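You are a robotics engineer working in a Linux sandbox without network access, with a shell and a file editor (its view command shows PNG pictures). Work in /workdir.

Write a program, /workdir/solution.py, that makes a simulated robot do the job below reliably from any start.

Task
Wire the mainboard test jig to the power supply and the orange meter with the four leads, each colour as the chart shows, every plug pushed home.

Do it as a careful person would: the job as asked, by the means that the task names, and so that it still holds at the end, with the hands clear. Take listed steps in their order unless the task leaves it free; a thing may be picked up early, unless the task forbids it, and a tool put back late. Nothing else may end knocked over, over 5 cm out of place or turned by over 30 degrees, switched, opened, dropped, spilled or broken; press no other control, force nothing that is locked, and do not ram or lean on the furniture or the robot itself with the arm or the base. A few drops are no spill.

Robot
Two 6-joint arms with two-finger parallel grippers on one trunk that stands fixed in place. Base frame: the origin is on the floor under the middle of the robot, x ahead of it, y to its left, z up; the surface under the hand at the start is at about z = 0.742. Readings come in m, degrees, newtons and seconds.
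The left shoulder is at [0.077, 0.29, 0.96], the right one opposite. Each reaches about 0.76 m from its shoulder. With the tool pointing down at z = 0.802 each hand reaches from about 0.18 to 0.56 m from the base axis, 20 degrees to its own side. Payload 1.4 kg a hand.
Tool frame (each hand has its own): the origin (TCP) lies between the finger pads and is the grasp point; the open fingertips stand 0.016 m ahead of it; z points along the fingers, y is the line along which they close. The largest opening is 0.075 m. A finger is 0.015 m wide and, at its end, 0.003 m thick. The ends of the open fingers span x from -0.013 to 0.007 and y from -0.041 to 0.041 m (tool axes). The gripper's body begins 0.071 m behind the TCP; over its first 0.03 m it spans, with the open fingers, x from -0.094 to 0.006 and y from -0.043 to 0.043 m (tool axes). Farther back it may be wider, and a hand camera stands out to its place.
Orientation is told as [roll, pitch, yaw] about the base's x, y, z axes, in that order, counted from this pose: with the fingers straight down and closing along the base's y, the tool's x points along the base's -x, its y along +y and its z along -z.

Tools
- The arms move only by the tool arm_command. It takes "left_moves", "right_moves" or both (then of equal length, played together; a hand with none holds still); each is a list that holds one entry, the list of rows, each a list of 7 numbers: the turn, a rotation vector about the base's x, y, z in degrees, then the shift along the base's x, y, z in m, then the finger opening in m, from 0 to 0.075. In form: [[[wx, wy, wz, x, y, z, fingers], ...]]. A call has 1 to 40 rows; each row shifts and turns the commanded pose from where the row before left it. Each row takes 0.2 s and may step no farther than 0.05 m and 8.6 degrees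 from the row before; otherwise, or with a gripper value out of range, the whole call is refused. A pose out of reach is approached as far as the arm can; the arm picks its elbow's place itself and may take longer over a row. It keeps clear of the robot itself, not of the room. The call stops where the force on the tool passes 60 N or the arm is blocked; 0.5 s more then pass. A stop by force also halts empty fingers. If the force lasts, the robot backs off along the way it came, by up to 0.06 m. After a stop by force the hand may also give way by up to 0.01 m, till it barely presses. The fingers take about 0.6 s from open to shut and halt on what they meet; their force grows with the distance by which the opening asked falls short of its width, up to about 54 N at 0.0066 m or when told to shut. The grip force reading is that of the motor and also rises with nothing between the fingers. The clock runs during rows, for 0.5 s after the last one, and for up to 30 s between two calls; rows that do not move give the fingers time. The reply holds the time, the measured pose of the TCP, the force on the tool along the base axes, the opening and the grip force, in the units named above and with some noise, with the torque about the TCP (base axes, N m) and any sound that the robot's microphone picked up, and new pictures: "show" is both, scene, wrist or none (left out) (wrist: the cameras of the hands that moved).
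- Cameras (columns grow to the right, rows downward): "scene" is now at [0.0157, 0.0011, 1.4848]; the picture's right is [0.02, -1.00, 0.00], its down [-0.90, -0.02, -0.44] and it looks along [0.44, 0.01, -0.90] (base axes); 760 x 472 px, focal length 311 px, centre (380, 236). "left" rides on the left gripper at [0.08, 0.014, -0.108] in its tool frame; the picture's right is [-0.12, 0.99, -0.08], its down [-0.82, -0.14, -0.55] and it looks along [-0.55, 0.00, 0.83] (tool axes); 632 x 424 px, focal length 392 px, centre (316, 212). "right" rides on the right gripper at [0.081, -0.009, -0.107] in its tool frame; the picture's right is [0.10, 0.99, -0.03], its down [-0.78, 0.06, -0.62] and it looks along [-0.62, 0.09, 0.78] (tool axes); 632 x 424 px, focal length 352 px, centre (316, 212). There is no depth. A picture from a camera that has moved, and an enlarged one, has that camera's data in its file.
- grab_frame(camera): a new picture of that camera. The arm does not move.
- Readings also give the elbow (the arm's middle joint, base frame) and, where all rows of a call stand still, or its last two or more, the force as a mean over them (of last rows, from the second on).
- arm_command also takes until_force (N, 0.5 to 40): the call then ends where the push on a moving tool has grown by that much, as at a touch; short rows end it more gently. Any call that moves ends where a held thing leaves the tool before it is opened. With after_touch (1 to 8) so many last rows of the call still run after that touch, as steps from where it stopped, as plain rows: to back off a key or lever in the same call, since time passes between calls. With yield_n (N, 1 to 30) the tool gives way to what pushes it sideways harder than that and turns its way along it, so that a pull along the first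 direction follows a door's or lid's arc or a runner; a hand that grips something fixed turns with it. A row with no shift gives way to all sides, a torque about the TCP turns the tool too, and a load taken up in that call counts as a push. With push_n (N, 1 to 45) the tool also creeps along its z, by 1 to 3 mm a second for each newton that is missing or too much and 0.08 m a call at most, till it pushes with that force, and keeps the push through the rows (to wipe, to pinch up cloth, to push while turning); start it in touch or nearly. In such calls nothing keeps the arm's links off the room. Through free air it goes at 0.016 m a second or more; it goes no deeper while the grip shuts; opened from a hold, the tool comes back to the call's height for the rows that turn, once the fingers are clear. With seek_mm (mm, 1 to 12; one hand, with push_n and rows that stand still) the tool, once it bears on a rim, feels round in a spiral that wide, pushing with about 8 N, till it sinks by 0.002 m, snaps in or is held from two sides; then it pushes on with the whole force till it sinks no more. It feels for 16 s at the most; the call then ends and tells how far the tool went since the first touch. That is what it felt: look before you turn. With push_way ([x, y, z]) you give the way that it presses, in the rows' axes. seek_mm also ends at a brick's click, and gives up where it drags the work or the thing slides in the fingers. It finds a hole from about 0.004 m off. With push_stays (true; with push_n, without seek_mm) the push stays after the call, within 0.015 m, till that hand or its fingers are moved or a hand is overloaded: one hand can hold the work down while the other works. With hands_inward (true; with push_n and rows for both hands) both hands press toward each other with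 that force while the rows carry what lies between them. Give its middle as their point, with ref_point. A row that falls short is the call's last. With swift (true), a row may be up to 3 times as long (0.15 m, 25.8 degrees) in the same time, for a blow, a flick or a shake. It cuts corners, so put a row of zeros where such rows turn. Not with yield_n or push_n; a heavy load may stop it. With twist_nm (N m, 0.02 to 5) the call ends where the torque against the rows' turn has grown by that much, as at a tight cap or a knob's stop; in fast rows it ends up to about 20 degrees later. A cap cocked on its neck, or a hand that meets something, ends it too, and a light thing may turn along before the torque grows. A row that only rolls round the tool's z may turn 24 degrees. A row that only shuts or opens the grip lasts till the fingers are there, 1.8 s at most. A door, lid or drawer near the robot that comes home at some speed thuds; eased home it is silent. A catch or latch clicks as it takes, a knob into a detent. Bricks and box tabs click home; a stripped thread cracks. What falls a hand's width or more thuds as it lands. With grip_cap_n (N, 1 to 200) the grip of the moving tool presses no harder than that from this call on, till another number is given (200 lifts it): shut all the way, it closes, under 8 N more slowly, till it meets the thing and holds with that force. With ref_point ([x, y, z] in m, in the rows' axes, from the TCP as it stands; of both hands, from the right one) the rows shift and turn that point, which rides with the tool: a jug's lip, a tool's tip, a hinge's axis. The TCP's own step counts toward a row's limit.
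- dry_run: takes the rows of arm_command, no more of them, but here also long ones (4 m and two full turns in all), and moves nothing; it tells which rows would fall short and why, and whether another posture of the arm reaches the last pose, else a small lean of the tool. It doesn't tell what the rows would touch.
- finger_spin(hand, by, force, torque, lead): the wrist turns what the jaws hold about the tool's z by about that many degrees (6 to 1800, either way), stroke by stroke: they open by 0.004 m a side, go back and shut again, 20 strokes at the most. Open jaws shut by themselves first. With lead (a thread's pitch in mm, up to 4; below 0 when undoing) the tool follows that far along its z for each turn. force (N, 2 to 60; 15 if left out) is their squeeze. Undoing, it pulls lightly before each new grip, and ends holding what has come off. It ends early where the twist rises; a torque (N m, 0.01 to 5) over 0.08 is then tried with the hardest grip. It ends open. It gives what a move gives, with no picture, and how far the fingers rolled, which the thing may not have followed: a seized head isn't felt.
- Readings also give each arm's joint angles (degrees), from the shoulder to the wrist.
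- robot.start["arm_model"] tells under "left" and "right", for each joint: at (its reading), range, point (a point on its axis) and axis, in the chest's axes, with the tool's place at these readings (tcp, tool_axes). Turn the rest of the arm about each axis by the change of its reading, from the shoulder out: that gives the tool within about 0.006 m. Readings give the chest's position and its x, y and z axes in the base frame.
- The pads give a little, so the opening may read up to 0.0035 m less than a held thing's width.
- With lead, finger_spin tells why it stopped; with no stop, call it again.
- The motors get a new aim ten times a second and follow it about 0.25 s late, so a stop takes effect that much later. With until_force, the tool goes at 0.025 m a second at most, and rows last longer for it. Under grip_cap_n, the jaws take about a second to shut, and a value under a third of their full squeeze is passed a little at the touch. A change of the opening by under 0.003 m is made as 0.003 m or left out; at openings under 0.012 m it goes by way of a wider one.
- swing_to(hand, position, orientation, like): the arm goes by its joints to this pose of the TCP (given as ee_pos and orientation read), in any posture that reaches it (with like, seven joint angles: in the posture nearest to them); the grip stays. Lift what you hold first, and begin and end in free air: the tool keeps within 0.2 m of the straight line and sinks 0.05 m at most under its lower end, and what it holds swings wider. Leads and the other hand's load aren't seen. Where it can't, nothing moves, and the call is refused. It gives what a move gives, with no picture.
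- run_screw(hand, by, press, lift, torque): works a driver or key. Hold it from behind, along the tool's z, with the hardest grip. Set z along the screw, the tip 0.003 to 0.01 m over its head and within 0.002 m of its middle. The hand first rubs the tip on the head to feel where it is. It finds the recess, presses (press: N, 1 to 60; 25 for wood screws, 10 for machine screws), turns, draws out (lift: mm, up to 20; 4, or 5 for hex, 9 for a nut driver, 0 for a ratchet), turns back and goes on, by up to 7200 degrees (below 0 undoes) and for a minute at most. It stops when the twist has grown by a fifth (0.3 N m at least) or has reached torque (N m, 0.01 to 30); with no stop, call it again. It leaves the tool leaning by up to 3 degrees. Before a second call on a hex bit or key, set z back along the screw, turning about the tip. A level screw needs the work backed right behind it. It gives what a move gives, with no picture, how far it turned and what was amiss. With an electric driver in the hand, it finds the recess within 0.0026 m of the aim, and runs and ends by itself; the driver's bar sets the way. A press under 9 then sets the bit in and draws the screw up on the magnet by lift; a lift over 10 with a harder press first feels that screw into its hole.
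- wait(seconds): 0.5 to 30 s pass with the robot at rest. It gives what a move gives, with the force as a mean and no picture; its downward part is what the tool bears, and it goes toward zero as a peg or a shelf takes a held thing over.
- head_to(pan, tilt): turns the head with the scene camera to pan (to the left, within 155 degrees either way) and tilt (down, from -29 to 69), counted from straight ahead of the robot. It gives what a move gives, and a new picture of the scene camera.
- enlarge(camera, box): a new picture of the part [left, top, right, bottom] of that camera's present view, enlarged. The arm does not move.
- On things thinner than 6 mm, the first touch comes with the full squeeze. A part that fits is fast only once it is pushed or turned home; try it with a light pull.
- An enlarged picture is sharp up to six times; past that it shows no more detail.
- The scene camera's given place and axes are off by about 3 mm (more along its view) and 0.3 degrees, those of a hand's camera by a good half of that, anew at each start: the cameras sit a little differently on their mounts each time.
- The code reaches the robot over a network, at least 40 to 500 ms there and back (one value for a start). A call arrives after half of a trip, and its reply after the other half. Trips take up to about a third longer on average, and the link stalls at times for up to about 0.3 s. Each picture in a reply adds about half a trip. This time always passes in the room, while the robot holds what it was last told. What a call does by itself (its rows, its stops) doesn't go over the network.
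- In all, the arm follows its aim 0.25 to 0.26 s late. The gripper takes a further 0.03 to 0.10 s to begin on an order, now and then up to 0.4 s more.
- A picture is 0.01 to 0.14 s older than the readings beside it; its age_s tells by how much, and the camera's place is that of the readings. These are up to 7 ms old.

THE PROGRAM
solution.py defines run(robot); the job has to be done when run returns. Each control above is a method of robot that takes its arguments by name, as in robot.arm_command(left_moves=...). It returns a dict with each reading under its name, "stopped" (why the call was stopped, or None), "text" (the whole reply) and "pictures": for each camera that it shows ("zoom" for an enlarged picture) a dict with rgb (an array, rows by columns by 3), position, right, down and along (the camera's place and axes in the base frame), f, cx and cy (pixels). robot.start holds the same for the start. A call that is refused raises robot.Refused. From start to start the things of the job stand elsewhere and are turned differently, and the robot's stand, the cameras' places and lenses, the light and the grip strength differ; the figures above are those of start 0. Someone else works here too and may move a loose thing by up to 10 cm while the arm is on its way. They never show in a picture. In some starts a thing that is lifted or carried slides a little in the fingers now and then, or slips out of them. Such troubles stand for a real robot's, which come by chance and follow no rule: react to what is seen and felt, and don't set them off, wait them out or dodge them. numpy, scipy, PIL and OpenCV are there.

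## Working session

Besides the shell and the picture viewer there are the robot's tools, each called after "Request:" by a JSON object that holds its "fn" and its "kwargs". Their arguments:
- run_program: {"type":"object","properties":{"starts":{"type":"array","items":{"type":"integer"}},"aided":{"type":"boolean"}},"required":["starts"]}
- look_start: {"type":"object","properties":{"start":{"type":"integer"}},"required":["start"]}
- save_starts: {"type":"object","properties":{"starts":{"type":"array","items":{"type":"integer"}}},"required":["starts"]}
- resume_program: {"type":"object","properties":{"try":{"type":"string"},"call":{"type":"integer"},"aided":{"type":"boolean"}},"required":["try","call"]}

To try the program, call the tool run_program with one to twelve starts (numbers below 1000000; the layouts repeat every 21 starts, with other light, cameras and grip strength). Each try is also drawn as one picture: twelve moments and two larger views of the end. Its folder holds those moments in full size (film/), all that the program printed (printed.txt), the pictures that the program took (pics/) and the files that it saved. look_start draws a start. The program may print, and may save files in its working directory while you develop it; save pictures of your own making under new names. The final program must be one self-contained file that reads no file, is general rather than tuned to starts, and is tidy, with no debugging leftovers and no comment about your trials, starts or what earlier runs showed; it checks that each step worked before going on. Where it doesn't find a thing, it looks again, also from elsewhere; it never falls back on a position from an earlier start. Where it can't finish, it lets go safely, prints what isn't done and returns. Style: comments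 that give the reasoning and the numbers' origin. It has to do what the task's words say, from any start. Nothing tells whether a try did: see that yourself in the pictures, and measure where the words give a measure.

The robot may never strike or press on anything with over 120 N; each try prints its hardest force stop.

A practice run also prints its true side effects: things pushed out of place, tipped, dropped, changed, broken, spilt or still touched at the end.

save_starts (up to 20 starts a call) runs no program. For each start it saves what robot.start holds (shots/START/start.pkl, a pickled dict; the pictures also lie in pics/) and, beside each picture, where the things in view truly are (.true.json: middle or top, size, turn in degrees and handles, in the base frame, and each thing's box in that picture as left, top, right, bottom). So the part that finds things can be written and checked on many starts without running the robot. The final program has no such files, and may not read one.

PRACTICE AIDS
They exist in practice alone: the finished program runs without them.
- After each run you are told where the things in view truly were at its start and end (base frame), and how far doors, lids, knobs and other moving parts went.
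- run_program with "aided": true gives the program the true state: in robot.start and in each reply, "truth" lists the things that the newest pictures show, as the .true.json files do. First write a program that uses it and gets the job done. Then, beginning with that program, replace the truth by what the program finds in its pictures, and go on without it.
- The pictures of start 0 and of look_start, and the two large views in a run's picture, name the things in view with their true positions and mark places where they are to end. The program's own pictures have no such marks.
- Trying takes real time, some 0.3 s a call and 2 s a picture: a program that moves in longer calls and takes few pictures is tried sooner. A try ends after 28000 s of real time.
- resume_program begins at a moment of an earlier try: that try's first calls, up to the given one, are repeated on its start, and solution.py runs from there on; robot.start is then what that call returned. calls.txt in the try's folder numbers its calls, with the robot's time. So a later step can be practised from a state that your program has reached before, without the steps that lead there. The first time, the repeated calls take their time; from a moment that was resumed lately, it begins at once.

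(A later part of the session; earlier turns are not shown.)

```bash
cd /workdir && cat src/i_skill.py
```

```text
# ---------------------------------------------------------------- handling

# The finger openings that go with a good grip. A plug is square, and may be caught by its faces or by its edges.
PLUG_READS, CABLE_READS = (9 * MM, 17.5 * MM), (0.4 * MM, 5 * MM)
BEND = 0.55     # mm per N by which the fingers stay behind where the motors read them when they press sideways
INWARD = np.array([1.0, 0, 0])
TOUCH = 2.5 * INWARD        # half of what makes the supply slide


def descend(pilot, grasp, lowest):
    """Lower the hand to a height over the grasp, or until it is held up; returns the height that it has come to."""
    arm = pilot.arm
    pilot.hop(arm.reach(grasp.moved(HOVER * UP)))
    arm.approach([grasp.moved(height * MM * UP) for height in (42, 30, 21, 15)])
    height = np.inf
    for aim in np.arange(11 * MM, lowest - MM, -3 * MM):
        arm.press([grasp.moved(aim * UP)])
        before, height = height, (arm.frame().origin - grasp.origin)[2]
        # Higher up than the bench can be, a hand that only lags is more likely held by a joint's friction.
        if height > aim + 2 * MM and (height < 4 * MM or before - height < MM):
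            break
    print('  touch', round(aim * 1e3), ((arm.frame().origin - grasp.origin) * 1e3).round(1), arm.read('wrist_force'))
    arm.press([grasp.moved((height - MM) * UP)])
    return height


def pick(pilot, plug, hold, widths):
    """Take a lead with that hold. The fingertips are set on the bench, which fixes the height of the grip."""
    arm, grasp = pilot.arm, Frame.level(plug.middle, plug.azimuth) @ hold
    arm.opening = JAW_GAP
    if descend(pilot, grasp, -4 * MM) < 7 * MM:     # they may stand on a cable, but on nothing thicker
        pilot.hold = hold
        arm.grip(0)
    width = arm.read('grip_width')
    print('  grip', width, ((arm.frame().origin - grasp.origin) * 1e3).round(1), arm.read('wrist_force'))
    with_cable = width > 13 * MM and pilot.bench.crowding(plug.colour, plug.middle, plug.azimuth, PLUG_WIDTH) > 8
    if with_cable or not widths[0] < width < widths[1]:
        arm.grip(JAW_GAP)
        pilot.hold = None
    arm.press([grasp.moved(share * HOVER * UP) for share in (0.3, 0.6, 1)])
    if not pilot.hold:
        raise Failed(f'the fingers stayed {width / MM:.1f} mm apart and did not get the {plug.colour} lead')


def lay_down(pilot, place):
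    """Lay the held plug on the bench in the pose `place`."""
    grasp = place @ pilot.hold
    descend(pilot, grasp, 2 * MM)
    pilot.arm.grip(JAW_GAP)
    pilot.hold = None
    pilot.arm.press([grasp.moved(share * HOVER * UP) for share in (0.3, 0.6, 1)])


def dangle(pilot, top):
    """Hold the lead so that its cable hangs down from that point, or as near to it as the arm can."""
    arm, random, count = pilot.arm, pilot.random, 6000
    misses = random.normal(0, 1, (count, 3)) * random.uniform(0, 0.3, (count, 1)) ** 2
    tool = pilot.postures(top + misses, [30, -50, -110], [170, 50, 110])
    bend = apply(tool, pilot.hold.local([-0.055, 0, 0]))        # the cable turns down this far behind the held plug
    q = arm.solve(tool, top + misses - bend)
    # With the fingers raised, the cable would fall back over the hand.
    cost = 30 * norm(misses) + 15 * bend[:, 2] + 2 * np.maximum(tool[:, 2, 2], 0) + 0.5 * norm((q - arm.q)[:, 3:])
    cost += 200 * np.maximum(0.03 - pilot.room(q, PLUG_WIDTH), 0)
    best = cost.argmin()
    print('  dangle', pilot.bench.frame.local(top).round(2), misses[best].round(2), bend[best].round(2), np.degrees(q[best]).round(), tool[best, 2, 2].round(2))
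    pilot.go(q[best])


def shove(pilots, spots, free=1):
    """Lead the shut fingertips along a level line of points, the first `free` of which are to touch no device.

    The hand leans as there is the most room. False if no arm can do it."""
    for pilot in pilots:
        arm, tools = pilot.arm, pilot.postures(np.tile(spots[0], (2000, 1)), [130, -35, -110], [220, 35, 110])
        room = np.where(arm.slack(arm.solve(tools, spots[-1] - tools @ FINGERTIPS)) > 5 * DEG, 1.0, -1)
        for spot in [spots[0] + HOVER * UP, *spots[:free]]:
            tools, room = tools[room > 0], room[room > 0]
            if len(tools):
                room = np.minimum(room, pilot.room(arm.solve(tools, spot - tools @ FINGERTIPS), 0))
        if np.any(room > 0):
            poses = [Frame(spot - tools[room.argmax()] @ FINGERTIPS, tools[room.argmax()]) for spot in spots]
            arm.opening = 0
            pilot.hop(arm.reach(poses[0].moved(HOVER * UP)))
            arm.approach([poses[0].moved(share * HOVER * UP) for share in (0.6, 0.35, 0.2)])
            halfway = poses[len(poses) // 2]
            arm.press(poses + [halfway, halfway.moved(HOVER * UP)])
            return True
    return False


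def turn_supply(pilots, angle):
    """Turn the supply about its rear by pushing the top of its side, near the front."""
    bench = pilots[0].bench
    width, _, height = bench.scale * SUPPLY_SIZE
    # Under the 4 N that it takes, the fingertips stay 0.02 m behind their aim.
    pushes = np.linspace(-0.02, 0.02 + (SUPPLY_PIVOT[1] - 0.02) * abs(angle), 8)
    if not shove(pilots, [bench.supply.world([np.sign(angle) * (push - width / 2), 0.02, height - 0.02])
                          for push in pushes]):
        raise Failed('neither arm can turn the supply')


def rake(pilots, plug):
    """Draw a plug out into the open by its sleeve, body or pin: shut fingers get in where open ones do not."""
    bench, random = pilots[0].bench, pilots[0].random
    lines = [plug.middle + along * MM * heading(plug.azimuth) - 2 * MM * UP +
             np.outer(np.linspace(-gap * MM, 0.09, 8), heading(plug.azimuth + way * DEG))
             for along, gap in ((-22, 12), (0, 16), (22, 12)) for way in (-120, -90, -60, 60, 90, 120)]
    lines.sort(key=lambda line: -bench.free_ground(plug.colour, line).sum() * random.uniform(0.7, 1))
    if not any(shove(pilots, line) for line in lines[:9]):
        raise Failed(f'no way was found to get at the {plug.colour} plug')


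def wipe_off(pilots, point, azimuth):
    """Push a cable sideways off a panel, and as nearly as may be toward the mat's middle, which gives it slack."""
    ways = heading(azimuth + np.array([-135, -110, -90, -70, -45, 45, 70, 90, 110, 135]) * DEG)
    ways = ways[np.argsort(ways @ (point - pilots[0].bench.frame.world([0, -0.15, 0])))]
    if not any(shove(pilots, point - 2 * MM * UP + np.outer(np.linspace(-0.012, length, 8), way), free=8)
               for length in (0.07, 0.025) for way in ways):
        raise Failed('the cable that lies across it is out of reach')


def sight_socket(insertion, name):
    """The socket's hole as the hand camera sees it, from a pose as near to the insertion's as shows it well."""
    pilot = insertion.pilot
    arm, bench, socket = pilot.arm, pilot.bench, pilot.bench.sockets[name]
    turns = pilot.random.normal(0, 1, (3000, 3)) * pilot.random.uniform(0, 0.9, (3000, 1))
    tool = Rotation.from_rotvec(turns).as_matrix() @ (insertion.pin @ insertion.hold).axes
    # 21 degrees off the tool's axis and 8 to one side, the view passes both the picture's edge and the held plug.
    aside = pilot.random.choice([-8, 8], len(tool)) * DEG
    sight = turn([0, 1, 0], -21 * DEG) @ turn([1, 0, 0], aside) @ UP
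    distance = pilot.random.uniform(0.16, 0.26, len(tool))
    q = arm.solve(tool, socket.panel.origin - apply(tool, arm.mount.origin * [1, 0, 1] + distance[:, None] * sight))
    squareness = -apply(tool, sight) @ socket.panel.axes[:, 2]
    cost = norm(turns) + 2 * distance + 10 * np.maximum(0.45 - squareness, 0) - 0.5 * squareness
    cost += 100 * np.maximum(0.012 - pilot.room(q, PLUG_WIDTH), 0)
    patch = Patch(socket.panel, (-0.02, 0.02), (-0.02, 0.02), 0.4 * MM)
    for _ in range(2):
        best = cost.argmin()
        pilot.go(q[best])
        views = arm.look(socket.panel.origin, 1200)
        for ring in find_rings(views, patch, bench.scale * RING_RADIUS):
            miss, ray = ring.point - socket.panel.origin, unit(ring.point - views[0].frame.origin)
            print('  ring', ring.colour, round(ring.score, 2), (miss * 1e3).round(1), ((miss - ray * (miss @ ray)) * 1e3).round(1))
            if ring.colour == socket.colour and ring.score > 0.45 and norm(miss) < 12 * MM:
                return ring.point - ray * (miss @ ray)      # along the ray the picture tells nothing
        cost[aside == aside[best]] += 1
    return None


class Pin:
    """The pin of a held plug at its socket.

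    Its tip's place is counted in mm from the hole as seen: inward, across the fingers, and the way the fingers point."""

    def __init__(self, insertion, hole, leeway):
        self.pilot, self.arm = insertion.pilot, insertion.pilot.arm
        self.tip = insertion.hold.local([self.pilot.bench.scale * (PLUG_LENGTH / 2 + PIN_LENGTH), 0, 0])
        self.tool = (insertion.pin @ insertion.hold).axes
        inward = insertion.pin.axes[:, 0]
        across = unit(np.cross(self.tool[:, 2], inward))
        self.hole = Frame(hole, np.transpose([inward, across, np.cross(inward, across)]))
        self.down = -UP @ self.hole.axes * (1 - INWARD)     # across the pin, so zero for an upright one
        self.snaps, self.surface = self.arm.link.snaps, 0
        self.expected = (-leeway, 12)       # where the panel may be met; the arm bends, which makes it seem deeper

    def pose(self, place, roll=0):
        axes = turn(self.hole.axes[:, 0], roll * DEG) @ self.tool
        return Frame(self.hole.world(np.multiply(place, MM)) - axes @ self.tip, axes)

    def place(self):
        return self.hole.local(self.arm.frame().world(self.tip)) / MM

    def press(self, place, force=np.zeros(3), rolls=(0,)):
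        self.arm.press([self.pose(place, roll) for roll in rolls], self.hole.axes @ force, self.tip)
        print('    press', np.round(place, 1), '%g' % round(force[0], 1), '%g' % round(norm(force[1:]), 1), self.place().round(1), (np.array(self.arm.read('wrist_force')) @ self.hole.axes).round(0))
        return self.place()

    def snapped(self):
        return self.arm.link.snaps > self.snaps

    def land(self, lane, along):
        """Set the tip on the panel, which is where it stays behind its aim and a light push gets it no farther.

        It comes from high enough up that the joints' friction, worth up to 8 mm, is all taken up on the way."""
        self.arm.press([self.pose([depth, lane, along]) for depth in (-24, -15)])
        self.arm.approach([self.pose([depth, lane, along]) for depth in (-12, -9, -6.5)])
        for depth in range(-4, 15, 2):
            self.surface = self.press([depth, lane, along])[0]
            if depth > self.surface + 2.5 and self.press([self.surface, lane, along], TOUCH)[0] < self.surface + 1.5:
                break
        if not self.expected[0] < self.surface < min(self.expected[1], depth - 2.5):
            self.press([-24, lane, along])
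            raise Failed('the pin did not meet the panel where it should, so the plug or the panel has shifted')
        self.expected = (self.surface - 4, self.surface + 4)

    def sweep(self, lane, along):
        """Slide the tip over the panel; True if it seems to be caught.

        The tip slides the way the fingers point, which drives a caught pin in rather than out."""
        self.land(lane, along)
        aim, place, trail = np.array([self.surface, lane, along]), self.place(), []
        while True:
            before, place = place, self.press(aim, TOUCH)
            lag = aim[2] - place[2]
            trail.append([place[0], lag])
            self.surface, drag = np.median(trail[:-2] or trail, axis=0)
            if (place[0] - self.surface > 1.5 and lag - drag > 2.5) or lag > 10:
                return True
            if place[2] - 0.6 * lag > 8:        # the arm bends, so the tip drags still farther behind than is read
                return False
            steer = 0.25 * np.clip(place[2] - before[2], 0, 2) * (lane - place[1])
            aim[1:] = np.clip(aim[1] + steer, lane - 3, lane + 3), aim[2] + 2

    def twists(self, span):
        """Rolls (degrees) that turn the plug to and fro through that span, or as much of it as there is room for."""
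        rolls = np.arange(-span, span + 1, 2)
        q = np.array([self.arm.reach(self.pose([12, 0, 0], roll)) for roll in rolls])
        room, middle = self.pilot.room(q, PLUG_WIDTH), len(rolls) // 2
        blocked = (room < min(room[middle] - 2 * MM, 0)) & (np.abs(rolls) > 6)
        free = sorted(rolls[~blocked & (blocked.cumsum() == blocked.cumsum()[middle])], key=abs)[:middle + 1]
        ends = [0, max(free), min(free), 0]
        return np.concatenate([np.linspace(a, b, 2 + abs(b - a) // 7)[1:] for a, b in zip(ends, ends[1:])])

    def push(self, span):
        """Push ever harder until the plug snaps or it is plain that it will not. True if the pin is in the hole.

        The socket's spring takes up to about 20 N, but the supply slides under 5. So a level pin also bears down,
        the more so if the supply gives way. Twisting takes away the friction that this causes in the socket."""
        mouth = place = tip = self.place()
        down, fingers = self.down, self.tool[:, 2] @ self.hole.axes
        force, weight, missed, rolls = 5, 0, False, self.twists(span)
        print('    rolls', rolls.min(), rolls.max())
        for count in range(60):
            load = force * INWARD + min(0.8 * force + weight, 28) * down
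            gone = place - mouth
            try:
                place = self.press(mouth + gone * INWARD + (gone @ down) * down, load, rolls)
            except Failed as trouble:
                print(f'Easing off: {trouble}.')
                break
            before, tip = tip, place - BEND * (load - (load @ fingers) * fingers)
            depth, gain, drop = tip[0] - self.surface, tip[0] - before[0], (tip - mouth) @ down
            # The first 7 mm of a socket are free, and it keeps a level pin from dropping.
            missed = (count > 1 and place[0] - self.surface < 4.5) or (drop > 5 and depth < 7)
            slipping = drop > 9 or (depth > PIN_LENGTH / MM + 3 and norm(down) < 0.5)
            felt = -self.hole.axes[:, 0] @ self.arm.read('wrist_force')
            if self.snapped() or missed or slipping or force > 32 or felt > 45:
                break
            weight += 4 * (depth > 13 and gain > 1)         # deeper than where a plug snaps: the supply is sliding
            force = max(5, force * np.interp(gain, [0, 2.5, 5], [1.25, 1, 0.9]))
        self.press(tip, 1.5 * INWARD)
        return not missed

    def draw_back(self):
        """Bring the supply back by its plug if it has slid away. Lifting a little eases it and locks the pin."""
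        place = self.place()
        slid = place[0] - self.surface - PIN_LENGTH / MM
        if slid > 15:
            for back in np.arange(0, slid + 8, 8):
                self.press(place - back * INWARD, -3 * self.down)
            for force in (6, 1.5):          # seat the plug again
                self.press(self.place(), force * (INWARD + self.down), self.twists(14))

    def regrip(self):
        """Let the plug straighten itself in case it is wedged, and take it farther back in case the fingers are
        what has met the panel."""
        place = self.place()
        if norm(self.down) < 0.5:       # an upright plug that has not snapped is 12 mm deep at most
            place[0] = min(place[0], self.surface + 12)
        self.arm.grip(self.arm.read('grip_width') + 8 * MM)
        self.tip = self.tip + 3 * MM * self.hole.axes[:, 0] @ self.tool
        self.press(place)
        if self.arm.grip(0) < PLUG_READS[0]:
            self.let_go()
            raise Failed('the plug fell out of the socket')

    def let_go(self):
        self.arm.grip(self.arm.read('grip_width') + 8 * MM)
        self.pilot.hold = None
        hand = self.arm.frame()
        path = self.arm.solve(hand.axes, hand.world(np.outer([5, 12, 20, 30, 45, 60, 80, 100], -MM * UP)))
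        free = self.pilot.room(path, self.arm.opening) > -5 * MM
        self.arm.move(path[:2 + np.argmin(np.r_[free[2:], False])])

    def enter(self, twist):
        """Search lane by lane. Where it was only friction that caught the tip, it is set down again farther on."""
        for lane in (0, 2.2, -2.2, 4.4, -4.4):      # a hole catches from about 1.7 mm off
            along, caught = -10, True
            while caught and along < 5:
                caught = self.sweep(lane, along)
                if self.snapped() or (caught and self.push(twist)):
                    return
                along = max(along + 2.5, self.place()[2] - 3)
                self.press([-24, *self.place()[1:]])
        raise Failed('the pin did not find the hole')

    def insert(self, twist):
        """True if the plug went home; False if it is left in the socket short of that."""
        self.pilot.hop(self.arm.reach(self.pose([-24, 0, -10])))
        try:
            self.enter(twist)
            for _ in range(2):
                if not self.snapped():
                    self.regrip()
                    self.push(40)
            self.draw_back()
        except Failed as trouble:
            # A plug that is in has to be left there: pulling at it would lift the meter out of its cradle.
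            if not self.pilot.hold or self.place()[0] < self.surface + 5:
                raise
            print(f'Leaving the plug as it is: {trouble}.')
        self.let_go()
        return self.snapped()
```

```bash
cd /workdir && cat src/j_job.py
```

```text
# ---------------------------------------------------------------- the job


# `lifts` are the places over which a loose lead is to be held up. `options` are the good ways into the socket, and
# `insertion` is the one to take, or None if the plug is first to be laid ready for them.
Task = namedtuple('Task', 'cost name plug lifts options insertion')


class Job:
    def __init__(self, robot):
        self.link = Link(robot)
        self.bench = Bench(self.link)
        self.pilots = [Pilot(Arm(self.link, side), self.bench) for side in ('left', 'right')]
        self.random = np.random.default_rng(0)
        self.wiring, self.tries, self.wipes = {}, Counter(), Counter()
        self.failures = Counter()       # for each socket, how many of the latest tries in a row have gone wrong

    def look(self, points, focal, understand):
        """Take pictures of the points until they are understood, with the head turned another way each time."""
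        for pan in (0, 20, -20):
            try:
                return understand(self.bench.photograph(points, focal, pan))
            except Failed as trouble:
                print(f'Looking again: {trouble}.')
        raise Failed('the pictures could not be made sense of')

    def prepare(self):
        bench = self.bench
        for pilot in self.pilots:
            pilot.arm.move([Arm.PARK])
            calibrate_mount(pilot.arm)
        ahead = np.transpose(grid(np.arange(0.2, 0.76, 0.05), np.arange(-0.55, 0.56, 0.05), [bench.height]))
        self.look(ahead, 1150, bench.find_fixtures)
        self.wiring = self.look(bench.chart.points()[::50, ::50], 700, bench.read_chart)
        self.survey()
        calibrate(self.pilots, bench)
        self.look([bench.sockets[name].panel.origin for name in SOCKET_NAMES[3:]], 1150, bench.find_fixtures)
        self.survey()
        self.supply_at_first = bench.supply

    def survey(self):
        self.look(self.bench.ground().points()[::50, ::50], 1150, self.bench.survey)

    def partner(self, name):
        """The socket for the other end of the same lead."""
        return next(other for other in self.wiring if self.wiring[other] == self.wiring[name] and other != name)

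    def side(self, name):
        """-1 for a socket whose lead goes to the supply on the left, 1 if it goes to the meter on the right."""
        return -1 if 'supply' in name + self.partner(name) else 1

    def open_sockets(self):
        """The sockets whose turn it is. The jig is screwed down and comes first; the light meter comes last,
        when little is left to do that could pull at it. A socket that keeps failing is put off, then given up."""
        def rank(name):
            return self.tries[name] // 8, ['jig', 'supply', 'meter'].index(name.split()[0])

        names = [name for name in self.wiring if name not in self.bench.wired and self.tries[name] < 16]
        return [name for name in names if rank(name) == min(map(rank, names))]

    def trail(self, name):
        """Points from which a lead is to hang on its way to this socket, so that its lower plug comes to lie in the
        open on the lead's own side, with the cable straight and in front of the devices."""
        bench, colour = self.bench, self.wiring[name]
        places = self.random.uniform(MAT.low, MAT.high, (3000, 3)) * [1, 1, 0]
        spots = bench.frame.world(places[self.side(name) * places[:, 0] > 0.1])
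        front = pierce(bench.sockets[name].panel.world([0, -0.11, 0]), UP, bench.frame)
        free = bench.free_ground(colour, np.linspace(spots, (spots + front) / 2, 10))
        cost = 5 * np.maximum(0.06 - free[0], 0) + np.maximum(0.03 - free, 0).mean(0)
        cost += np.abs(norm(spots - front) - 0.28) - 0.3 * np.abs(bench.frame.local(spots)[:, 0])
        cost += 3 * np.maximum(0.14 - norm(spots - bench.supply.origin), 0)     # its tall case would bar the hand
        spot = spots[cost.argmin()]
        return [spot + along * (front - spot) + height * LEAD_LENGTH * UP
                for along, height in ((0, 1.1), (0.1, 0.78), (0.75, 0.45))]

    def resting_places(self, plug, options=(), avoid=()):
        """Poses on the mat round a plug, as middles and azimuths, and the cost of its lying there.

        A plug springs back by about 0.02 m and 25 degrees when it is let go. So it is not enough that one of
        the insertions can take it as it is laid: the poses round that one have to do too."""
        bench = self.bench
        x, _, z = bench.frame.local(plug.middle)
        starts = np.maximum(MAT.low[:2], [x - 0.3, -1]) + self.random.uniform(0, 0.025, 2)
        ranges = (np.arange(starts[0], min(x + 0.3, MAT.high[0]), 0.025), np.arange(starts[1], MAT.high[1], 0.025),
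                  plug.azimuth + np.arange(0, 360, 20) * DEG)
        xs, ys, azimuths = grid(*ranges)
        middles, ready = bench.frame.world(np.c_[xs, ys, z + 0 * xs]), np.zeros(len(xs), bool)
        for option in options:
            ready[~ready] = can_take(option.pilot, option.hold, middles[~ready], azimuths[~ready])
        costs = 60 * np.maximum(0.04 - bench.free_ground(plug.colour, middles), 0)
        costs += 100 * np.maximum(0.03 - bench.slack(plug.colour, middles), 0)
        for point in avoid:
            costs += 8 * np.maximum(0.035 - norm(middles - point), 0)
        # The wider blur leads toward good poses that one move does not reach.
        for weight, blur in ((6, [0.8, 0.8, 1.25]), (3, [4, 1, 3])):
            chance = ndimage.gaussian_filter(ready.reshape([len(values) for values in ranges]) * 1.0, blur,
                                             mode=['constant', 'constant', 'wrap'])
            costs += weight * (1 - chance.ravel())
        return middles, azimuths, costs

    @staticmethod
    def choose_place(pilot, hold, plug, places):
        """The cost and the pose of the best of the resting places in which this hold can lay the plug."""
        middles, azimuths, costs = places
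        # A plug that is led pin first draws its cable straight behind it, and then stays as it is laid.
        shifts = middles - plug.middle - 0.05 * heading(azimuths)
        costs = costs + 6 * norm(shifts) - 6 * np.minimum((shifts * heading(azimuths)).sum(1), 0)
        costs += 0.4 * wrapped(azimuths - plug.azimuth) ** 2
        for some in np.array_split(np.argsort(costs), 20)[:12]:
            some = some[can_take(pilot, hold, middles[some], azimuths[some])]
            if len(some):
                return costs[some[0]], Frame.level(middles[some[0]], azimuths[some[0]])
        return np.inf, None

    def grips(self, plug):
        """Ways to take hold of a lead's end, as (cost, the plug as if its cable were straight, how far behind it)."""
        bench, course = self.bench, self.bench.course(plug)
        grips = [(bench.crowding(plug.colour, plug.middle, plug.azimuth, PLUG_WIDTH) / 30, plug, 0)] if plug.score else []
        seen = sample(bench.maps[plug.colour], bench.ground().pixel(course))
        lengths = np.cumsum(norm(np.diff(course, axis=0)))
        for i in range(15, len(course) - 15, 8):
            back, azimuth = lengths[i], azimuth_of(course[i - 15] - course[i + 15])
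            if 0.035 < back < 0.19 and seen[i - 15:i + 15].mean() > 0.8:
                grips.append((1 + 15 * back + bench.crowding(plug.colour, course[i], azimuth, 4 * MM) / 30,
                              plug._replace(middle=course[i] + back * heading(azimuth), azimuth=azimuth), back))
        return grips

    def lay_ready(self, plug, options, whim):
        """Move a plug that cannot be taken for its socket as it lies, by its body or else by its cable."""
        ways = [(cost + 0.01 * abs(lean) + whim * self.random.random(), pilot, end, back,
                 hold_at(lean * DEG, camera_ahead, back, self.bench.scale * PLUG_WIDTH))
                for cost, end, back in self.grips(plug)
                for pilot, camera_ahead, lean in itertools.product(self.pilots, (True, False), (0, 25, -25))]
        # Beyond its first 0.16 m the cable will stay where it lies, and the plug should not be laid on it.
        places, plans = self.resting_places(plug, options, avoid=self.bench.course(plug)[200::10]), []
        for cost, pilot, end, back, hold in sorted(ways, key=lambda way: way[0]):
            if len(plans) < 8 and can_take(pilot, hold, end.middle, [end.azimuth])[0]:
                more, place = self.choose_place(pilot, hold, end, places)
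                plans.append((cost + more, pilot, end, back, hold, place))
        cost, pilot, end, back, hold, place = min(plans, key=lambda plan: plan[0], default=[None] * 6)
        if not place:
            print('  rake')
            return rake(self.pilots, plug)
        print('  stage', pilot.arm.side, round(cost, 2), round(back, 3), self.bench.frame.local([end.middle, place.origin])[:, :2].ravel().round(3), round(end.azimuth / DEG), round(azimuth_of(place.axes[:, 0]) / DEG))
        pick(pilot, end, hold, CABLE_READS if back else PLUG_READS)
        lay_down(pilot, place)

    def turn_to(self, colour):
        for pilot in self.pilots:
            pilot.colour = colour

    def options(self, name):
        """The good ways into a socket, the best first. Each failure makes the choice wider."""
        self.turn_to(self.wiring[name])
        toward = unit(self.bench.sockets[self.partner(name)].panel.origin - self.bench.sockets[name].panel.origin)
        options = sorted((option for pilot in self.pilots for option in insertions(pilot, name, toward)),
                         key=lambda option: option.cost)
        return [option for option in options if option.cost < options[0].cost + 1 + 0.3 * self.tries[name]]

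    def supply_turn(self, names):
        """By how much the supply has to be turned for a hand to get at these sockets. In all it stays within 22 degrees."""
        bench, supply, costs = self.bench, self.bench.supply, {}
        turned = azimuth_of(supply.axes[:, 0] @ self.supply_at_first.axes)
        for angle in np.array([0, -7, 7, -14, 14]) * DEG:
            if not costs or (costs[0] > 4 and abs(turned + angle) < 22 * DEG):
                bench.place_supply(supply @ Frame.level(SUPPLY_PIVOT, angle) @ Frame.level(-SUPPLY_PIVOT, 0))
                worst = max(min((option.cost for option in self.options(name)), default=20) for name in names)
                costs[angle] = worst + 2.5 * (angle != 0) + 4 * abs(angle)
        bench.place_supply(supply)
        return min(costs, key=costs.get)

    def tasks(self, name):
        """What could be done next for this socket, one task for each loose plug of its colour."""
        bench, colour, options = self.bench, self.wiring[name], self.options(name)
        trail = [] if bench.anchors(colour) else self.trail(name)
        for plug in bench.plugs:
            if plug.colour == colour and options:
                course, free = bench.course(plug), bench.uncovered(plug)
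                covered = 1 - len(free) / len(course)
                # Cables that lie on this one ride up on its far plug by a hand's length before they slide off,
                # and that should be well away from the bench's edge.
                x, y, _ = bench.frame.local(free[-1])
                top = bench.frame.world([x, np.clip(y, -0.14, -0.1), LEAD_LENGTH + 0.07 + 0.18 * (covered > 0)])
                lifts = trail and [top, *trail]
                crowding = bench.crowding(colour, plug.middle, plug.azimuth, PLUG_WIDTH)
                # Of two sockets, the one goes first that the other's lead will arch over.
                cost = (covered > 0) + 4 * covered + min(crowding / 30, 3) + 0.5 * self.tries[name]
                cost += {'jig GND': 1, 'jig REF': 1, 'meter V': 3}.get(name, 0)
                # A plug in front of the supply goes before another one is plugged in above it.
                cost -= 3 * ('supply' in name and norm(plug.middle - bench.supply.origin) < 0.08)
                print('   task', name, bench.frame.local(plug.middle)[:2].round(2), round(plug.azimuth / DEG), 'covered %.1f' % covered, 'crowd', crowding, round(cost, 1))
                # An arm that has to stretch beyond 0.5 m cannot hold a lead up as high as it should.
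                extras = np.array([option.cost + sum(10 * max(norm((spot - option.pilot.arm.foot)[:2]) - 0.5, 0)
                                                     for spot in lifts) for option in options])
                good = [option._replace(cost=extra) for option, extra in zip(options, extras - extras.min())
                        if extra < 2]
                # Where it has failed twice running, the plug had better lie somewhere else.
                yield Task(cost + (-1 if self.failures[name] % 3 == 2 else 2), name, plug, lifts, good, None)
                for option in good:
                    if (plug.score and crowding <= 20 + 10 * self.tries[name] and
                            can_take(option.pilot, option.hold, plug.middle, [plug.azimuth])[0]):
                        extra = self.random.uniform(0, 2) if self.failures[name] else option.cost
                        yield Task(cost + (option.cost + extra) / 2, name, plug, lifts, good, option)

    def work_on(self, task):
        """Plug the task's socket, or else lay its plug ready for that."""
        bench, name, insertion = self.bench, task.name, task.insertion
        self.turn_to(task.plug.colour)
        print(name, task.plug.colour, bench.frame.local(task.plug.middle)[:2].round(2), insertion and (insertion.pilot.arm.side, round(insertion.cost, 1), insertion.hold.axes[0].round(2)))
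        cable = 'supply' not in name and self.wipes[name] < 2 and bench.cable_over(name, task.plug.colour)
        if cable:       # what still seems to lie there after two wipes arches high above the socket
            self.wipes[name] += 1
            print('  wipe', cable)
            return wipe_off(self.pilots, *cable)
        if not insertion:
            return self.lay_ready(task.plug, task.options, whim=0.3 + min(self.failures[name], 3))
        pilot = insertion.pilot
        pick(pilot, task.plug, insertion.hold, PLUG_READS)
        # The leads lie woven together, and would hook into each other once both their ends were in. So a loose
        # one is peeled up, lifted free, and trailed down again on its own side on the way to the socket.
        for top in task.lifts:
            dangle(pilot, top)
        hole = sight_socket(insertion, name)
        if hole is None and 'supply' in name and self.tries[name] % 2:
            raise Failed('it was not seen where it had been')
        if pilot.arm.read('grip_width') < PLUG_READS[0]:
            raise Failed('the plug has slipped from the fingers')
        pin = Pin(insertion, bench.sockets[name].panel.origin if hole is None else hole, 5 + self.tries[name] / 3)
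        bench.snapped[name] = pin.insert(twist=40 if 'supply' in name else 14)
        bench.wired[name] = task.plug.colour

    def put_down(self, pilot):
        """Lay what the hand holds on free ground nearby."""
        if pilot.arm.grip(0) < CABLE_READS[0]:
            pilot.hold = None
            return
        held = pilot.arm.frame() @ pilot.hold.inverse()
        below = pierce(held.origin, UP, self.bench.ground().frame)
        plug = Plug(pilot.colour, below, azimuth_of(held.axes[:, 1]) - 90 * DEG, 1)
        _, place = self.choose_place(pilot, pilot.hold, plug, self.resting_places(plug))
        if not place:
            raise Failed(f'no place was found for the {pilot.colour} lead')
        lay_down(pilot, place)

    def clear_away(self):
        """Lay down whatever is held, and park. A hand that cannot lay its lead down lets go where it is."""
        for attempt, pilot in itertools.product(range(6), self.pilots):
            try:
                if pilot.hold and attempt < 3:
                    self.put_down(pilot)
                if pilot.arm.opening == 0:
                    pilot.arm.grip(JAW_GAP)
                pilot.hold = None
                if np.abs(pilot.arm.q - Arm.PARK).max() > 10 * DEG:
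                    pilot.hop(Arm.PARK)
            except Failed as trouble:
                print(f'Clearing away: {trouble}.')

    def step(self):
        """Do the most promising thing for the sockets whose turn it is."""
        names = self.open_sockets()
        angle = 'supply' in names[0] and self.supply_turn(names)
        tasks = [] if angle else [task for name in names for task in self.tasks(name)]
        task = min(tasks, key=lambda task: task.cost, default=None)
        name = task.name if task else names[0]
        self.tries[name] += 1
        try:
            if angle:
                print('turning supply', angle / DEG)
                turn_supply(self.pilots, angle)
            elif task:
                self.work_on(task)
            else:
                raise Failed('neither arm reaches it')
            self.failures[name] = 0
        except Failed as trouble:
            self.failures[name] += 1
            print(f'{name}: {trouble}.')
        self.clear_away()
        self.survey()

    def report(self):
        doubts = [f'{name} has no plug' if name not in self.bench.wired else
                  f'the plug in {name} was not heard to snap home' if not self.bench.snapped[name] else
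                  f'the plug in {name} was not seen at the end' if name in self.bench.unseen else None
                  for name in self.wiring] or ['the chart was not read']
        print(f"Not done: {'; '.join(filter(None, doubts))}." if any(doubts) else 'All eight plugs are home.')


def run(robot):
    job = Job(robot)
    try:
        job.prepare()
        while job.open_sockets():
            job.step()
    except Failed as trouble:
        print(f'Giving up: {trouble}.')
    job.report()
```

```bash
cd /workdir && cat src/a_geom.py src/b_kin.py src/c_arm.py
```

```text
"""Wire the test jig to the power supply and the meter with four banana leads.

Lengths are in metres, forces in newtons and angles in radians unless a name says otherwise.
"""
import itertools
from collections import Counter, namedtuple

import cv2
import numpy as np
from scipy import ndimage, sparse
from scipy.optimize import least_squares, minimize
from scipy.sparse.csgraph import dijkstra
from scipy.spatial.transform import Rotation

DEG = np.pi / 180
MM = 0.001
UP = np.array([0.0, 0.0, 1.0])


class Failed(Exception):
    """A step did not work; the message says which."""


# ---------------------------------------------------------------- geometry

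def norm(v):
    return np.linalg.norm(v, axis=-1)


def unit(v):
    return np.asarray(v, float) / norm(v)[..., None]


def heading(azimuth):
    return np.stack([np.cos(azimuth), np.sin(azimuth), 0 * azimuth], -1)


def azimuth_of(v):
    return np.arctan2(v[..., 1], v[..., 0])


def wrapped(angle):
    return (angle + np.pi) % (2 * np.pi) - np.pi


def turn(axis, angle=1.0):
    """Rotation matrices about one axis; `angle` may be an array."""
    vectors = np.multiply.outer(angle, np.asarray(axis, float))
    return Rotation.from_rotvec(vectors.reshape(-1, 3)).as_matrix().reshape(vectors.shape + (3,))


def rotation_vector(matrix):
    return Rotation.from_matrix(matrix).as_rotvec()


def apply(matrix, v):
    return np.einsum('...ij,...j->...i', matrix, v)


def grid(*ranges):
    """Every combination of the given values, as one flat array for each range."""
    return [values.ravel() for values in np.meshgrid(*ranges, indexing='ij')]


class Frame:
    """An origin and three axes (the columns of `axes`)."""

    def __init__(self, origin, axes):
        self.origin, self.axes = np.asarray(origin, float), np.asarray(axes, float)

    @classmethod
    def level(cls, origin, azimuth):
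        return cls(origin, turn(UP, azimuth))

    def world(self, local):
        return self.origin + np.asarray(local) @ self.axes.T

    def local(self, world):
        return (np.asarray(world) - self.origin) @ self.axes

    def moved(self, shift):
        return Frame(self.origin + shift, self.axes)

    def inverse(self):
        return Frame(self.local(np.zeros(3)), self.axes.T)

    def __matmul__(self, inner):
        return Frame(self.world(inner.origin), self.axes @ inner.axes)


class Box:
    """The space between two corners in a frame."""

    def __init__(self, frame, low, high):
        self.frame, self.low, self.high = frame, np.asarray(low, float), np.asarray(high, float)

    def distance(self, points):
        beyond = np.abs(self.frame.local(points) - (self.low + self.high) / 2) - (self.high - self.low) / 2
        return norm(np.maximum(beyond, 0)) + np.minimum(beyond.max(-1), 0)

    def corners(self):
        return self.frame.world(list(itertools.product(*zip(self.low, self.high))))


class Patch:
    """A pixel grid on a frame's x-y plane: columns run along x, rows against y."""

    def __init__(self, frame, x_range, y_range, pitch):
        self.frame, self.pitch = frame, pitch
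        self.corner = np.array([x_range[0], y_range[1]])
        self.shape = (int(np.ptp(y_range) / pitch) + 1, int(np.ptp(x_range) / pitch) + 1)

    def world(self, pixels):
        flat = self.corner + np.asarray(pixels) * [self.pitch, -self.pitch]
        return self.frame.origin + flat @ self.frame.axes[:, :2].T

    def pixel(self, points):
        return (self.frame.local(points)[..., :2] - self.corner) / [self.pitch, -self.pitch]

    def points(self):
        return self.world(np.stack(np.meshgrid(np.arange(self.shape[1]), np.arange(self.shape[0])), -1))


def sample(image, pixels, outside=0.0):
    """Values of a one-channel image at (column, row) places."""
    return ndimage.map_coordinates(image, [pixels[..., 1], pixels[..., 0]], order=1, cval=outside)


class View:
    """A picture and the pinhole camera that took it."""

    def __init__(self, picture):
        self.rgb, self.focal = np.asarray(picture['rgb'], np.uint8), picture['f']
        # The camera data count from a pixel's corner, arrays from its middle.
        self.centre = np.array([picture['cx'], picture['cy']]) - 0.5
        self.frame = Frame(picture['position'], np.transpose([picture[k] for k in ('right', 'down', 'along')]))

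    def pixel(self, points):
        local = self.frame.local(points)
        return self.centre + self.focal * local[..., :2] / np.maximum(local[..., 2:], 1e-4)

    def ray(self, pixels):
        flat = (np.asarray(pixels) - self.centre) / self.focal
        return unit(flat @ self.frame.axes[:, :2].T + self.frame.axes[:, 2])

    def inset(self, pixels):
        """How far the pixels lie inside the picture's border."""
        return np.minimum(pixels, np.array(self.rgb.shape[1::-1]) - 1 - pixels).min(-1)


def pierce(origin, rays, plane):
    """Where rays from `origin` meet the x-y plane of the frame `plane`."""
    normal = plane.axes[:, 2]
    return origin + rays * (((plane.origin - origin) @ normal) / (rays @ normal))[..., None]


def rectify(views, patch):
    """The patch seen square on, each pixel from the sharpest view that shows it; black where none does."""
    points = patch.points()
    image, best = np.zeros(patch.shape + (3,), np.uint8), np.zeros(patch.shape)
    for view in views:
        pixels = view.pixel(points).astype(np.float32)
        inset = view.inset(pixels)
        rank = np.where(inset > 2, view.focal + inset, 0)
        better = rank > best
        image[better] = cv2.remap(view.rgb, pixels, None, cv2.INTER_LINEAR)[better]
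        best = np.maximum(best, rank)
    return image


# ---------------------------------------------------------------- the arm's kinematics

# What separates the true arm from its readings: the usual size of each part, and by how much it may differ.
ERROR_MEAN, ERROR_SPREAD = np.transpose(
    3 * [(0, 0.01)] + 3 * [(0, 0.05)] +     # the joints' zeros; the wrist's are the robot's stated "2 to 6 degrees"
    3 * [(0, 0.005)] + 2 * [(0, 0.012)] +   # shift and tilt of the arm's foot against the scene camera
    [(0.001, 0.0005), (0.0005, 0.001), (0.007, 0.003), (0.014, 0.005)] +    # give of joints 2 to 5, in rad per N m
    3 * [(0, 0.002)] +                      # shift of the hand on the wrist
    6 * [(0, 0.012)])                       # drift: a turn and a shift of the tool that are the same in all postures

Chain = namedtuple('Chain', 'joints axes tool tcp')


class Kinematics:
    """A yaw joint, three pitch joints, a wrist yaw and a roll; all angles are 0 with the arm straight up.

    The sizes and limits are taken from the robot's arm model. Every method takes stacks of poses."""

    def __init__(self, start, side):
        model = start['arm_model'][side]
        used = [0, 1, 3, 4, 5, 6]                   # the model's third joint is a rigid placeholder
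        chest = Frame(start['chest position'], np.transpose(start['chest axes']))
        points = chest.world(model['point'])[used]
        tool = Frame(chest.world(model['tcp']), chest.axes @ np.transpose(model['tool_axes']))
        self.hand = -np.array([tool.local(points[5])[0], 0, tool.local(points[4])[2]])
        self.foot = np.r_[points[0, :2], points[1, 2]]
        self.shoulder = norm(points[1] - self.foot)
        links = np.diff([*points[1:4], tool.world(-self.hand)], axis=0)
        self.lengths = norm(links)
        pitches = np.arctan2(links @ unit(points[1] - self.foot), links[:, 2])
        offsets = np.diff(pitches, prepend=0) - np.radians(model['at'])[used][1:4]
        self.limits = np.radians(model['range'])[used]
        self.limits[1:4] += wrapped(offsets)[:, None]
        self.limits[4] -= 90 * DEG                  # the wrist yaw reads 90 degrees when straight
        self.limits[0] = [-100 * DEG, 100 * DEG]    # the work lies in front of the robot
        self.limits[2, 0] = 18 * DEG                # keep off the singular, fully stretched elbow
        self.error = ERROR_MEAN.copy()

    def chain(self, q):
        """The arm as the motors read it."""
        q = np.asarray(q, float)
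        out = heading(q[..., 0])
        across = np.cross(UP, out)
        pitches = np.cumsum(q[..., 1:4], -1)
        joints = [self.foot + 0 * out, self.foot + self.shoulder * out]
        for i, length in enumerate(self.lengths):
            pitch = pitches[..., i, None]
            joints.append(joints[-1] + length * (np.sin(pitch) * out + np.cos(pitch) * UP))
        wrist = turn(UP, q[..., 0]) @ turn([0, 1, 0], pitches[..., 2])
        tool = wrist @ turn([1, 0, 0], q[..., 4]) @ turn(UP, q[..., 5])
        axes = [UP + 0 * out, across, across, across, wrist[..., 0], tool[..., 2]]
        return Chain(np.stack(joints + joints[-1:], -2), np.stack(axes, -2), tool, joints[-1] + tool @ self.hand)

    def angles(self, tool, tcp):
        """Inverse of `chain`. A pose out of reach gives a straight elbow, which is beyond its limit."""
        wrist = tcp - tool @ self.hand - self.foot
        yaw = azimuth_of(wrist)
        out = heading(yaw)
        pitch = np.arctan2((tool[..., 2] * out).sum(-1), tool[..., 2, 2])
        r = (wrist * out).sum(-1) - self.shoulder - self.lengths[2] * np.sin(pitch)
        h = wrist[..., 2] - self.lengths[2] * np.cos(pitch)
        upper, fore = self.lengths[:2]
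        elbow = np.arccos(np.clip((r * r + h * h - upper ** 2 - fore ** 2) / (2 * upper * fore), -1, 1))
        lift = np.arctan2(r, h) - np.arctan2(fore * np.sin(elbow), upper + fore * np.cos(elbow))
        rest = np.swapaxes(turn(UP, yaw) @ turn([0, 1, 0], pitch), -1, -2) @ tool
        return np.stack([yaw, lift, elbow, wrapped(pitch - lift - elbow),
                         np.arctan2(-rest[..., 1, 2], rest[..., 2, 2]),
                         np.arctan2(-rest[..., 0, 1], rest[..., 0, 0])], -1)

    def deviation(self, q, error):
        """True joint angles less the read ones. The masses are rough: the fitted give absorbs their scale."""
        joints, axes, tool, tcp = self.chain(q)
        masses = [(1.2, joints[..., 1:3, :].mean(-2)), (1.0, joints[..., 2:4, :].mean(-2)),
                  (0.45, joints[..., 3:5, :].mean(-2)), (1.1, tcp + tool @ [-0.035, 0, -0.105])]
        motions = np.concatenate([axes, np.cross(axes, tcp[..., None, :] - joints)], -1)
        drift = apply(np.linalg.inv(motions @ np.swapaxes(motions, -1, -2) + 1e-6 * np.eye(6)), motions @ error[18:])
        # Near full stretch the drift would take ever larger angles; the cameras show that it fades at 0.14 rad.
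        deviation = error[:6] + drift / np.maximum(np.abs(drift).max(-1, keepdims=True) / 0.14, 1)
        for j in range(1, 5):
            moment = sum(9.8 * mass * np.cross(UP, centre - joints[..., j, :]) for mass, centre in masses[j - 1:])
            deviation[..., j] += error[10 + j] * (moment * axes[..., j, :]).sum(-1)
        return deviation

    def pose(self, q, error=None):
        """The true tool axes and TCP at the read angles q."""
        error = self.error if error is None else error
        _, _, tool, tcp = self.chain(q + self.deviation(q, error))
        tilt = turn([error[9], error[10], 0])
        return tilt @ tool, self.foot + error[6:9] + (tcp + tool @ error[15:18] - self.foot) @ tilt.T

    def solve(self, tool, tcp):
        """Inverse of `pose`."""
        tilt = turn([self.error[9], self.error[10], 0])
        shape = np.broadcast_shapes(np.shape(tool)[:-2], np.shape(tcp)[:-1])
        q = true = self.angles(np.broadcast_to(tilt.T @ tool, shape + (3, 3)),
                               self.foot + (tcp - tool @ self.error[15:18] - self.foot - self.error[6:9]) @ tilt)
        for _ in range(5):
            q = true - self.deviation(q, self.error)
        return q

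    def slack(self, q, spare=0):
        """How far the nearest joint is from its limit, beyond what it should have to spare."""
        return (np.minimum(q - self.limits[:, 0], self.limits[:, 1] - q) - spare).min(-1)


# ---------------------------------------------------------------- moving an arm

class Link:
    """The robot, with its latest readings kept and the snaps that it has heard counted."""

    def __init__(self, robot):
        self.robot, self.readings, self.snaps = robot, robot.start, 0

    def call(self, control, **arguments):
        try:
            reply = getattr(self.robot, control)(**arguments)
        except self.robot.Refused as refusal:
            raise Failed(f'{control} was refused: {refusal}') from refusal
        if 'left_ee_pos' in reply:
            self.readings = reply
        self.snaps += 'snap' in str(reply.get('heard'))
        return reply

    def enlarge(self, camera, whole, points, focal):
        """The camera's view `whole`, and as many enlarged views of that focal length as it takes to show the points."""
        size = np.array(whole.rgb.shape[1::-1])
        span = np.round(size / np.clip(focal / whole.focal, 1, 6))
        pixels = np.clip(whole.pixel(points).reshape(-1, 2), 0, size)
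        counts = np.ceil(np.ptp(pixels, axis=0) / (0.95 * span) + 1e-6)
        views = [whole]
        for index in itertools.product(*map(np.arange, counts)):
            middle = (pixels.min(0) + pixels.max(0)) / 2 + (index - (counts - 1) / 2) * 0.95 * span
            if np.any(np.all(np.abs(pixels - middle) < span / 2, axis=1)):
                corner = np.clip(np.round(middle - span / 2), 0, size - span)
                reply = self.call('enlarge', camera=camera, box=[int(v) for v in np.r_[corner, corner + span]])
                views.append(View(reply['pictures']['zoom']))
        return views


class Arm(Kinematics):
    """One arm with its gripper and camera."""

    # Folded up above its own shoulder, where it neither hides the bench nor meets a wall.
    PARK = np.array([0, -28, 60, 88, 0, 0]) * DEG
    WIDEST = 0.075
    # N m per rad by which a joint is held back from its aim, from the force readings under a push.
    STIFFNESS = np.array([230, 230, 230, 14, 14, 11])

    def __init__(self, link, side):
        super().__init__(link.robot.start, side)
        self.link, self.side = link, side
        self.aim, self.bias, self.opening = self.q, np.zeros(6), self.WIDEST
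        self.mount = self.read_frame().inverse() @ View(link.robot.start['pictures'][side]).frame

    def read(self, name):
        return self.link.readings[f'{self.side}_{name}']

    def read_frame(self):
        axes = Rotation.from_euler('xyz', self.read('orientation'), degrees=True).as_matrix()
        return Frame(self.read('ee_pos'), axes @ np.diag([-1.0, 1.0, -1.0]))

    @property
    def q(self):
        """The joint angles, worked out from the pose reading, which is finer than their own."""
        frame = self.read_frame()
        return self.angles(frame.axes, frame.origin)

    def frame(self):
        """Where the tool truly is."""
        tool, tcp = self.pose(self.q)
        return Frame(tcp, tool)

    def look(self, points=None, focal=0):
        """The hand camera's view, and enlarged ones of any given points, each with the camera's true place."""
        views = [View(self.link.call('grab_frame', camera=self.side)['pictures'][self.side])]
        camera = views[0].frame = self.frame() @ self.mount
        if points is not None:
            views = self.link.enlarge(self.side, views[0], points, focal)
        for view in views:
            view.frame = camera
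        return views

    def rows(self, path):
        """Rows that lead through the joint angles in `path`, kept under the 0.05 m and 8.6 degrees a row may take."""
        rows = []
        for a, b in zip(path[:-1], path[1:]):
            for count in itertools.count(1):
                _, _, tool, tcp = self.chain(np.linspace(a, b, count + 1))
                turns = np.degrees(rotation_vector(tool[1:] @ np.swapaxes(tool[:-1], 1, 2)))
                shifts = np.diff(tcp, axis=0)
                if norm(turns).max() < 7 and norm(shifts).max() < 0.04:
                    break
            rows += np.c_[turns, shifts, np.full(count, self.opening)].tolist()
        return rows

    def play(self, path):
        """Lead the motors' aim through `path`, and let it stand there for a row."""
        rows = self.rows([self.aim, *path, path[-1]])
        self.aim = path[-1]
        for first in range(0, len(rows), 40):
            reply = self.link.call('arm_command', **{self.side + '_moves': [rows[first:first + 40]]})
            if reply['stopped']:
                self.aim = self.q
                raise Failed(reply['stopped'])

    def move(self, path):
        """A move through free air. It counts from where the arm is, so that no error builds up in the aim."""
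        self.aim = self.q
        self.play(path)
        self.bias = self.aim - self.q
        if norm(self.chain(self.aim).tcp - self.read('ee_pos')) > 0.08:      # sag and friction explain half of that
            raise Failed(f'the {self.side} arm fell short')

    def reach(self, frame):
        return self.solve(frame.axes, frame.origin)

    def approach(self, frames):
        """Step through poses on a line and learn the bias of the aim that makes up for sag and friction on it."""
        for frame in frames:
            self.press([frame])
            if norm(self.read('wrist_force')) > 30:     # twice what friction makes of the reading
                raise Failed(f'the {self.side} hand met something')
            self.bias = self.bias + 0.7 * (self.reach(frame) - self.q)      # not all of it: part of the miss is chance

    def spring(self, q, force, at):
        """The joints are springs: this far they must be aimed beyond q to press with `force` at the tool's point `at`."""
        joints, axes, tool, tcp = self.chain(q)
        return np.cross(axes, tcp + tool @ at - joints) @ force / self.STIFFNESS

    def press(self, frames, force=np.zeros(3), at=np.zeros(3)):
        """After `approach`, lead the tool through poses while it presses with that force."""
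        self.play([q + self.bias + self.spring(q, force, at) for q in map(self.reach, frames)])

    def grip(self, opening):
        self.opening = opening
        self.play([self.aim])
        return self.read('grip_width')
```

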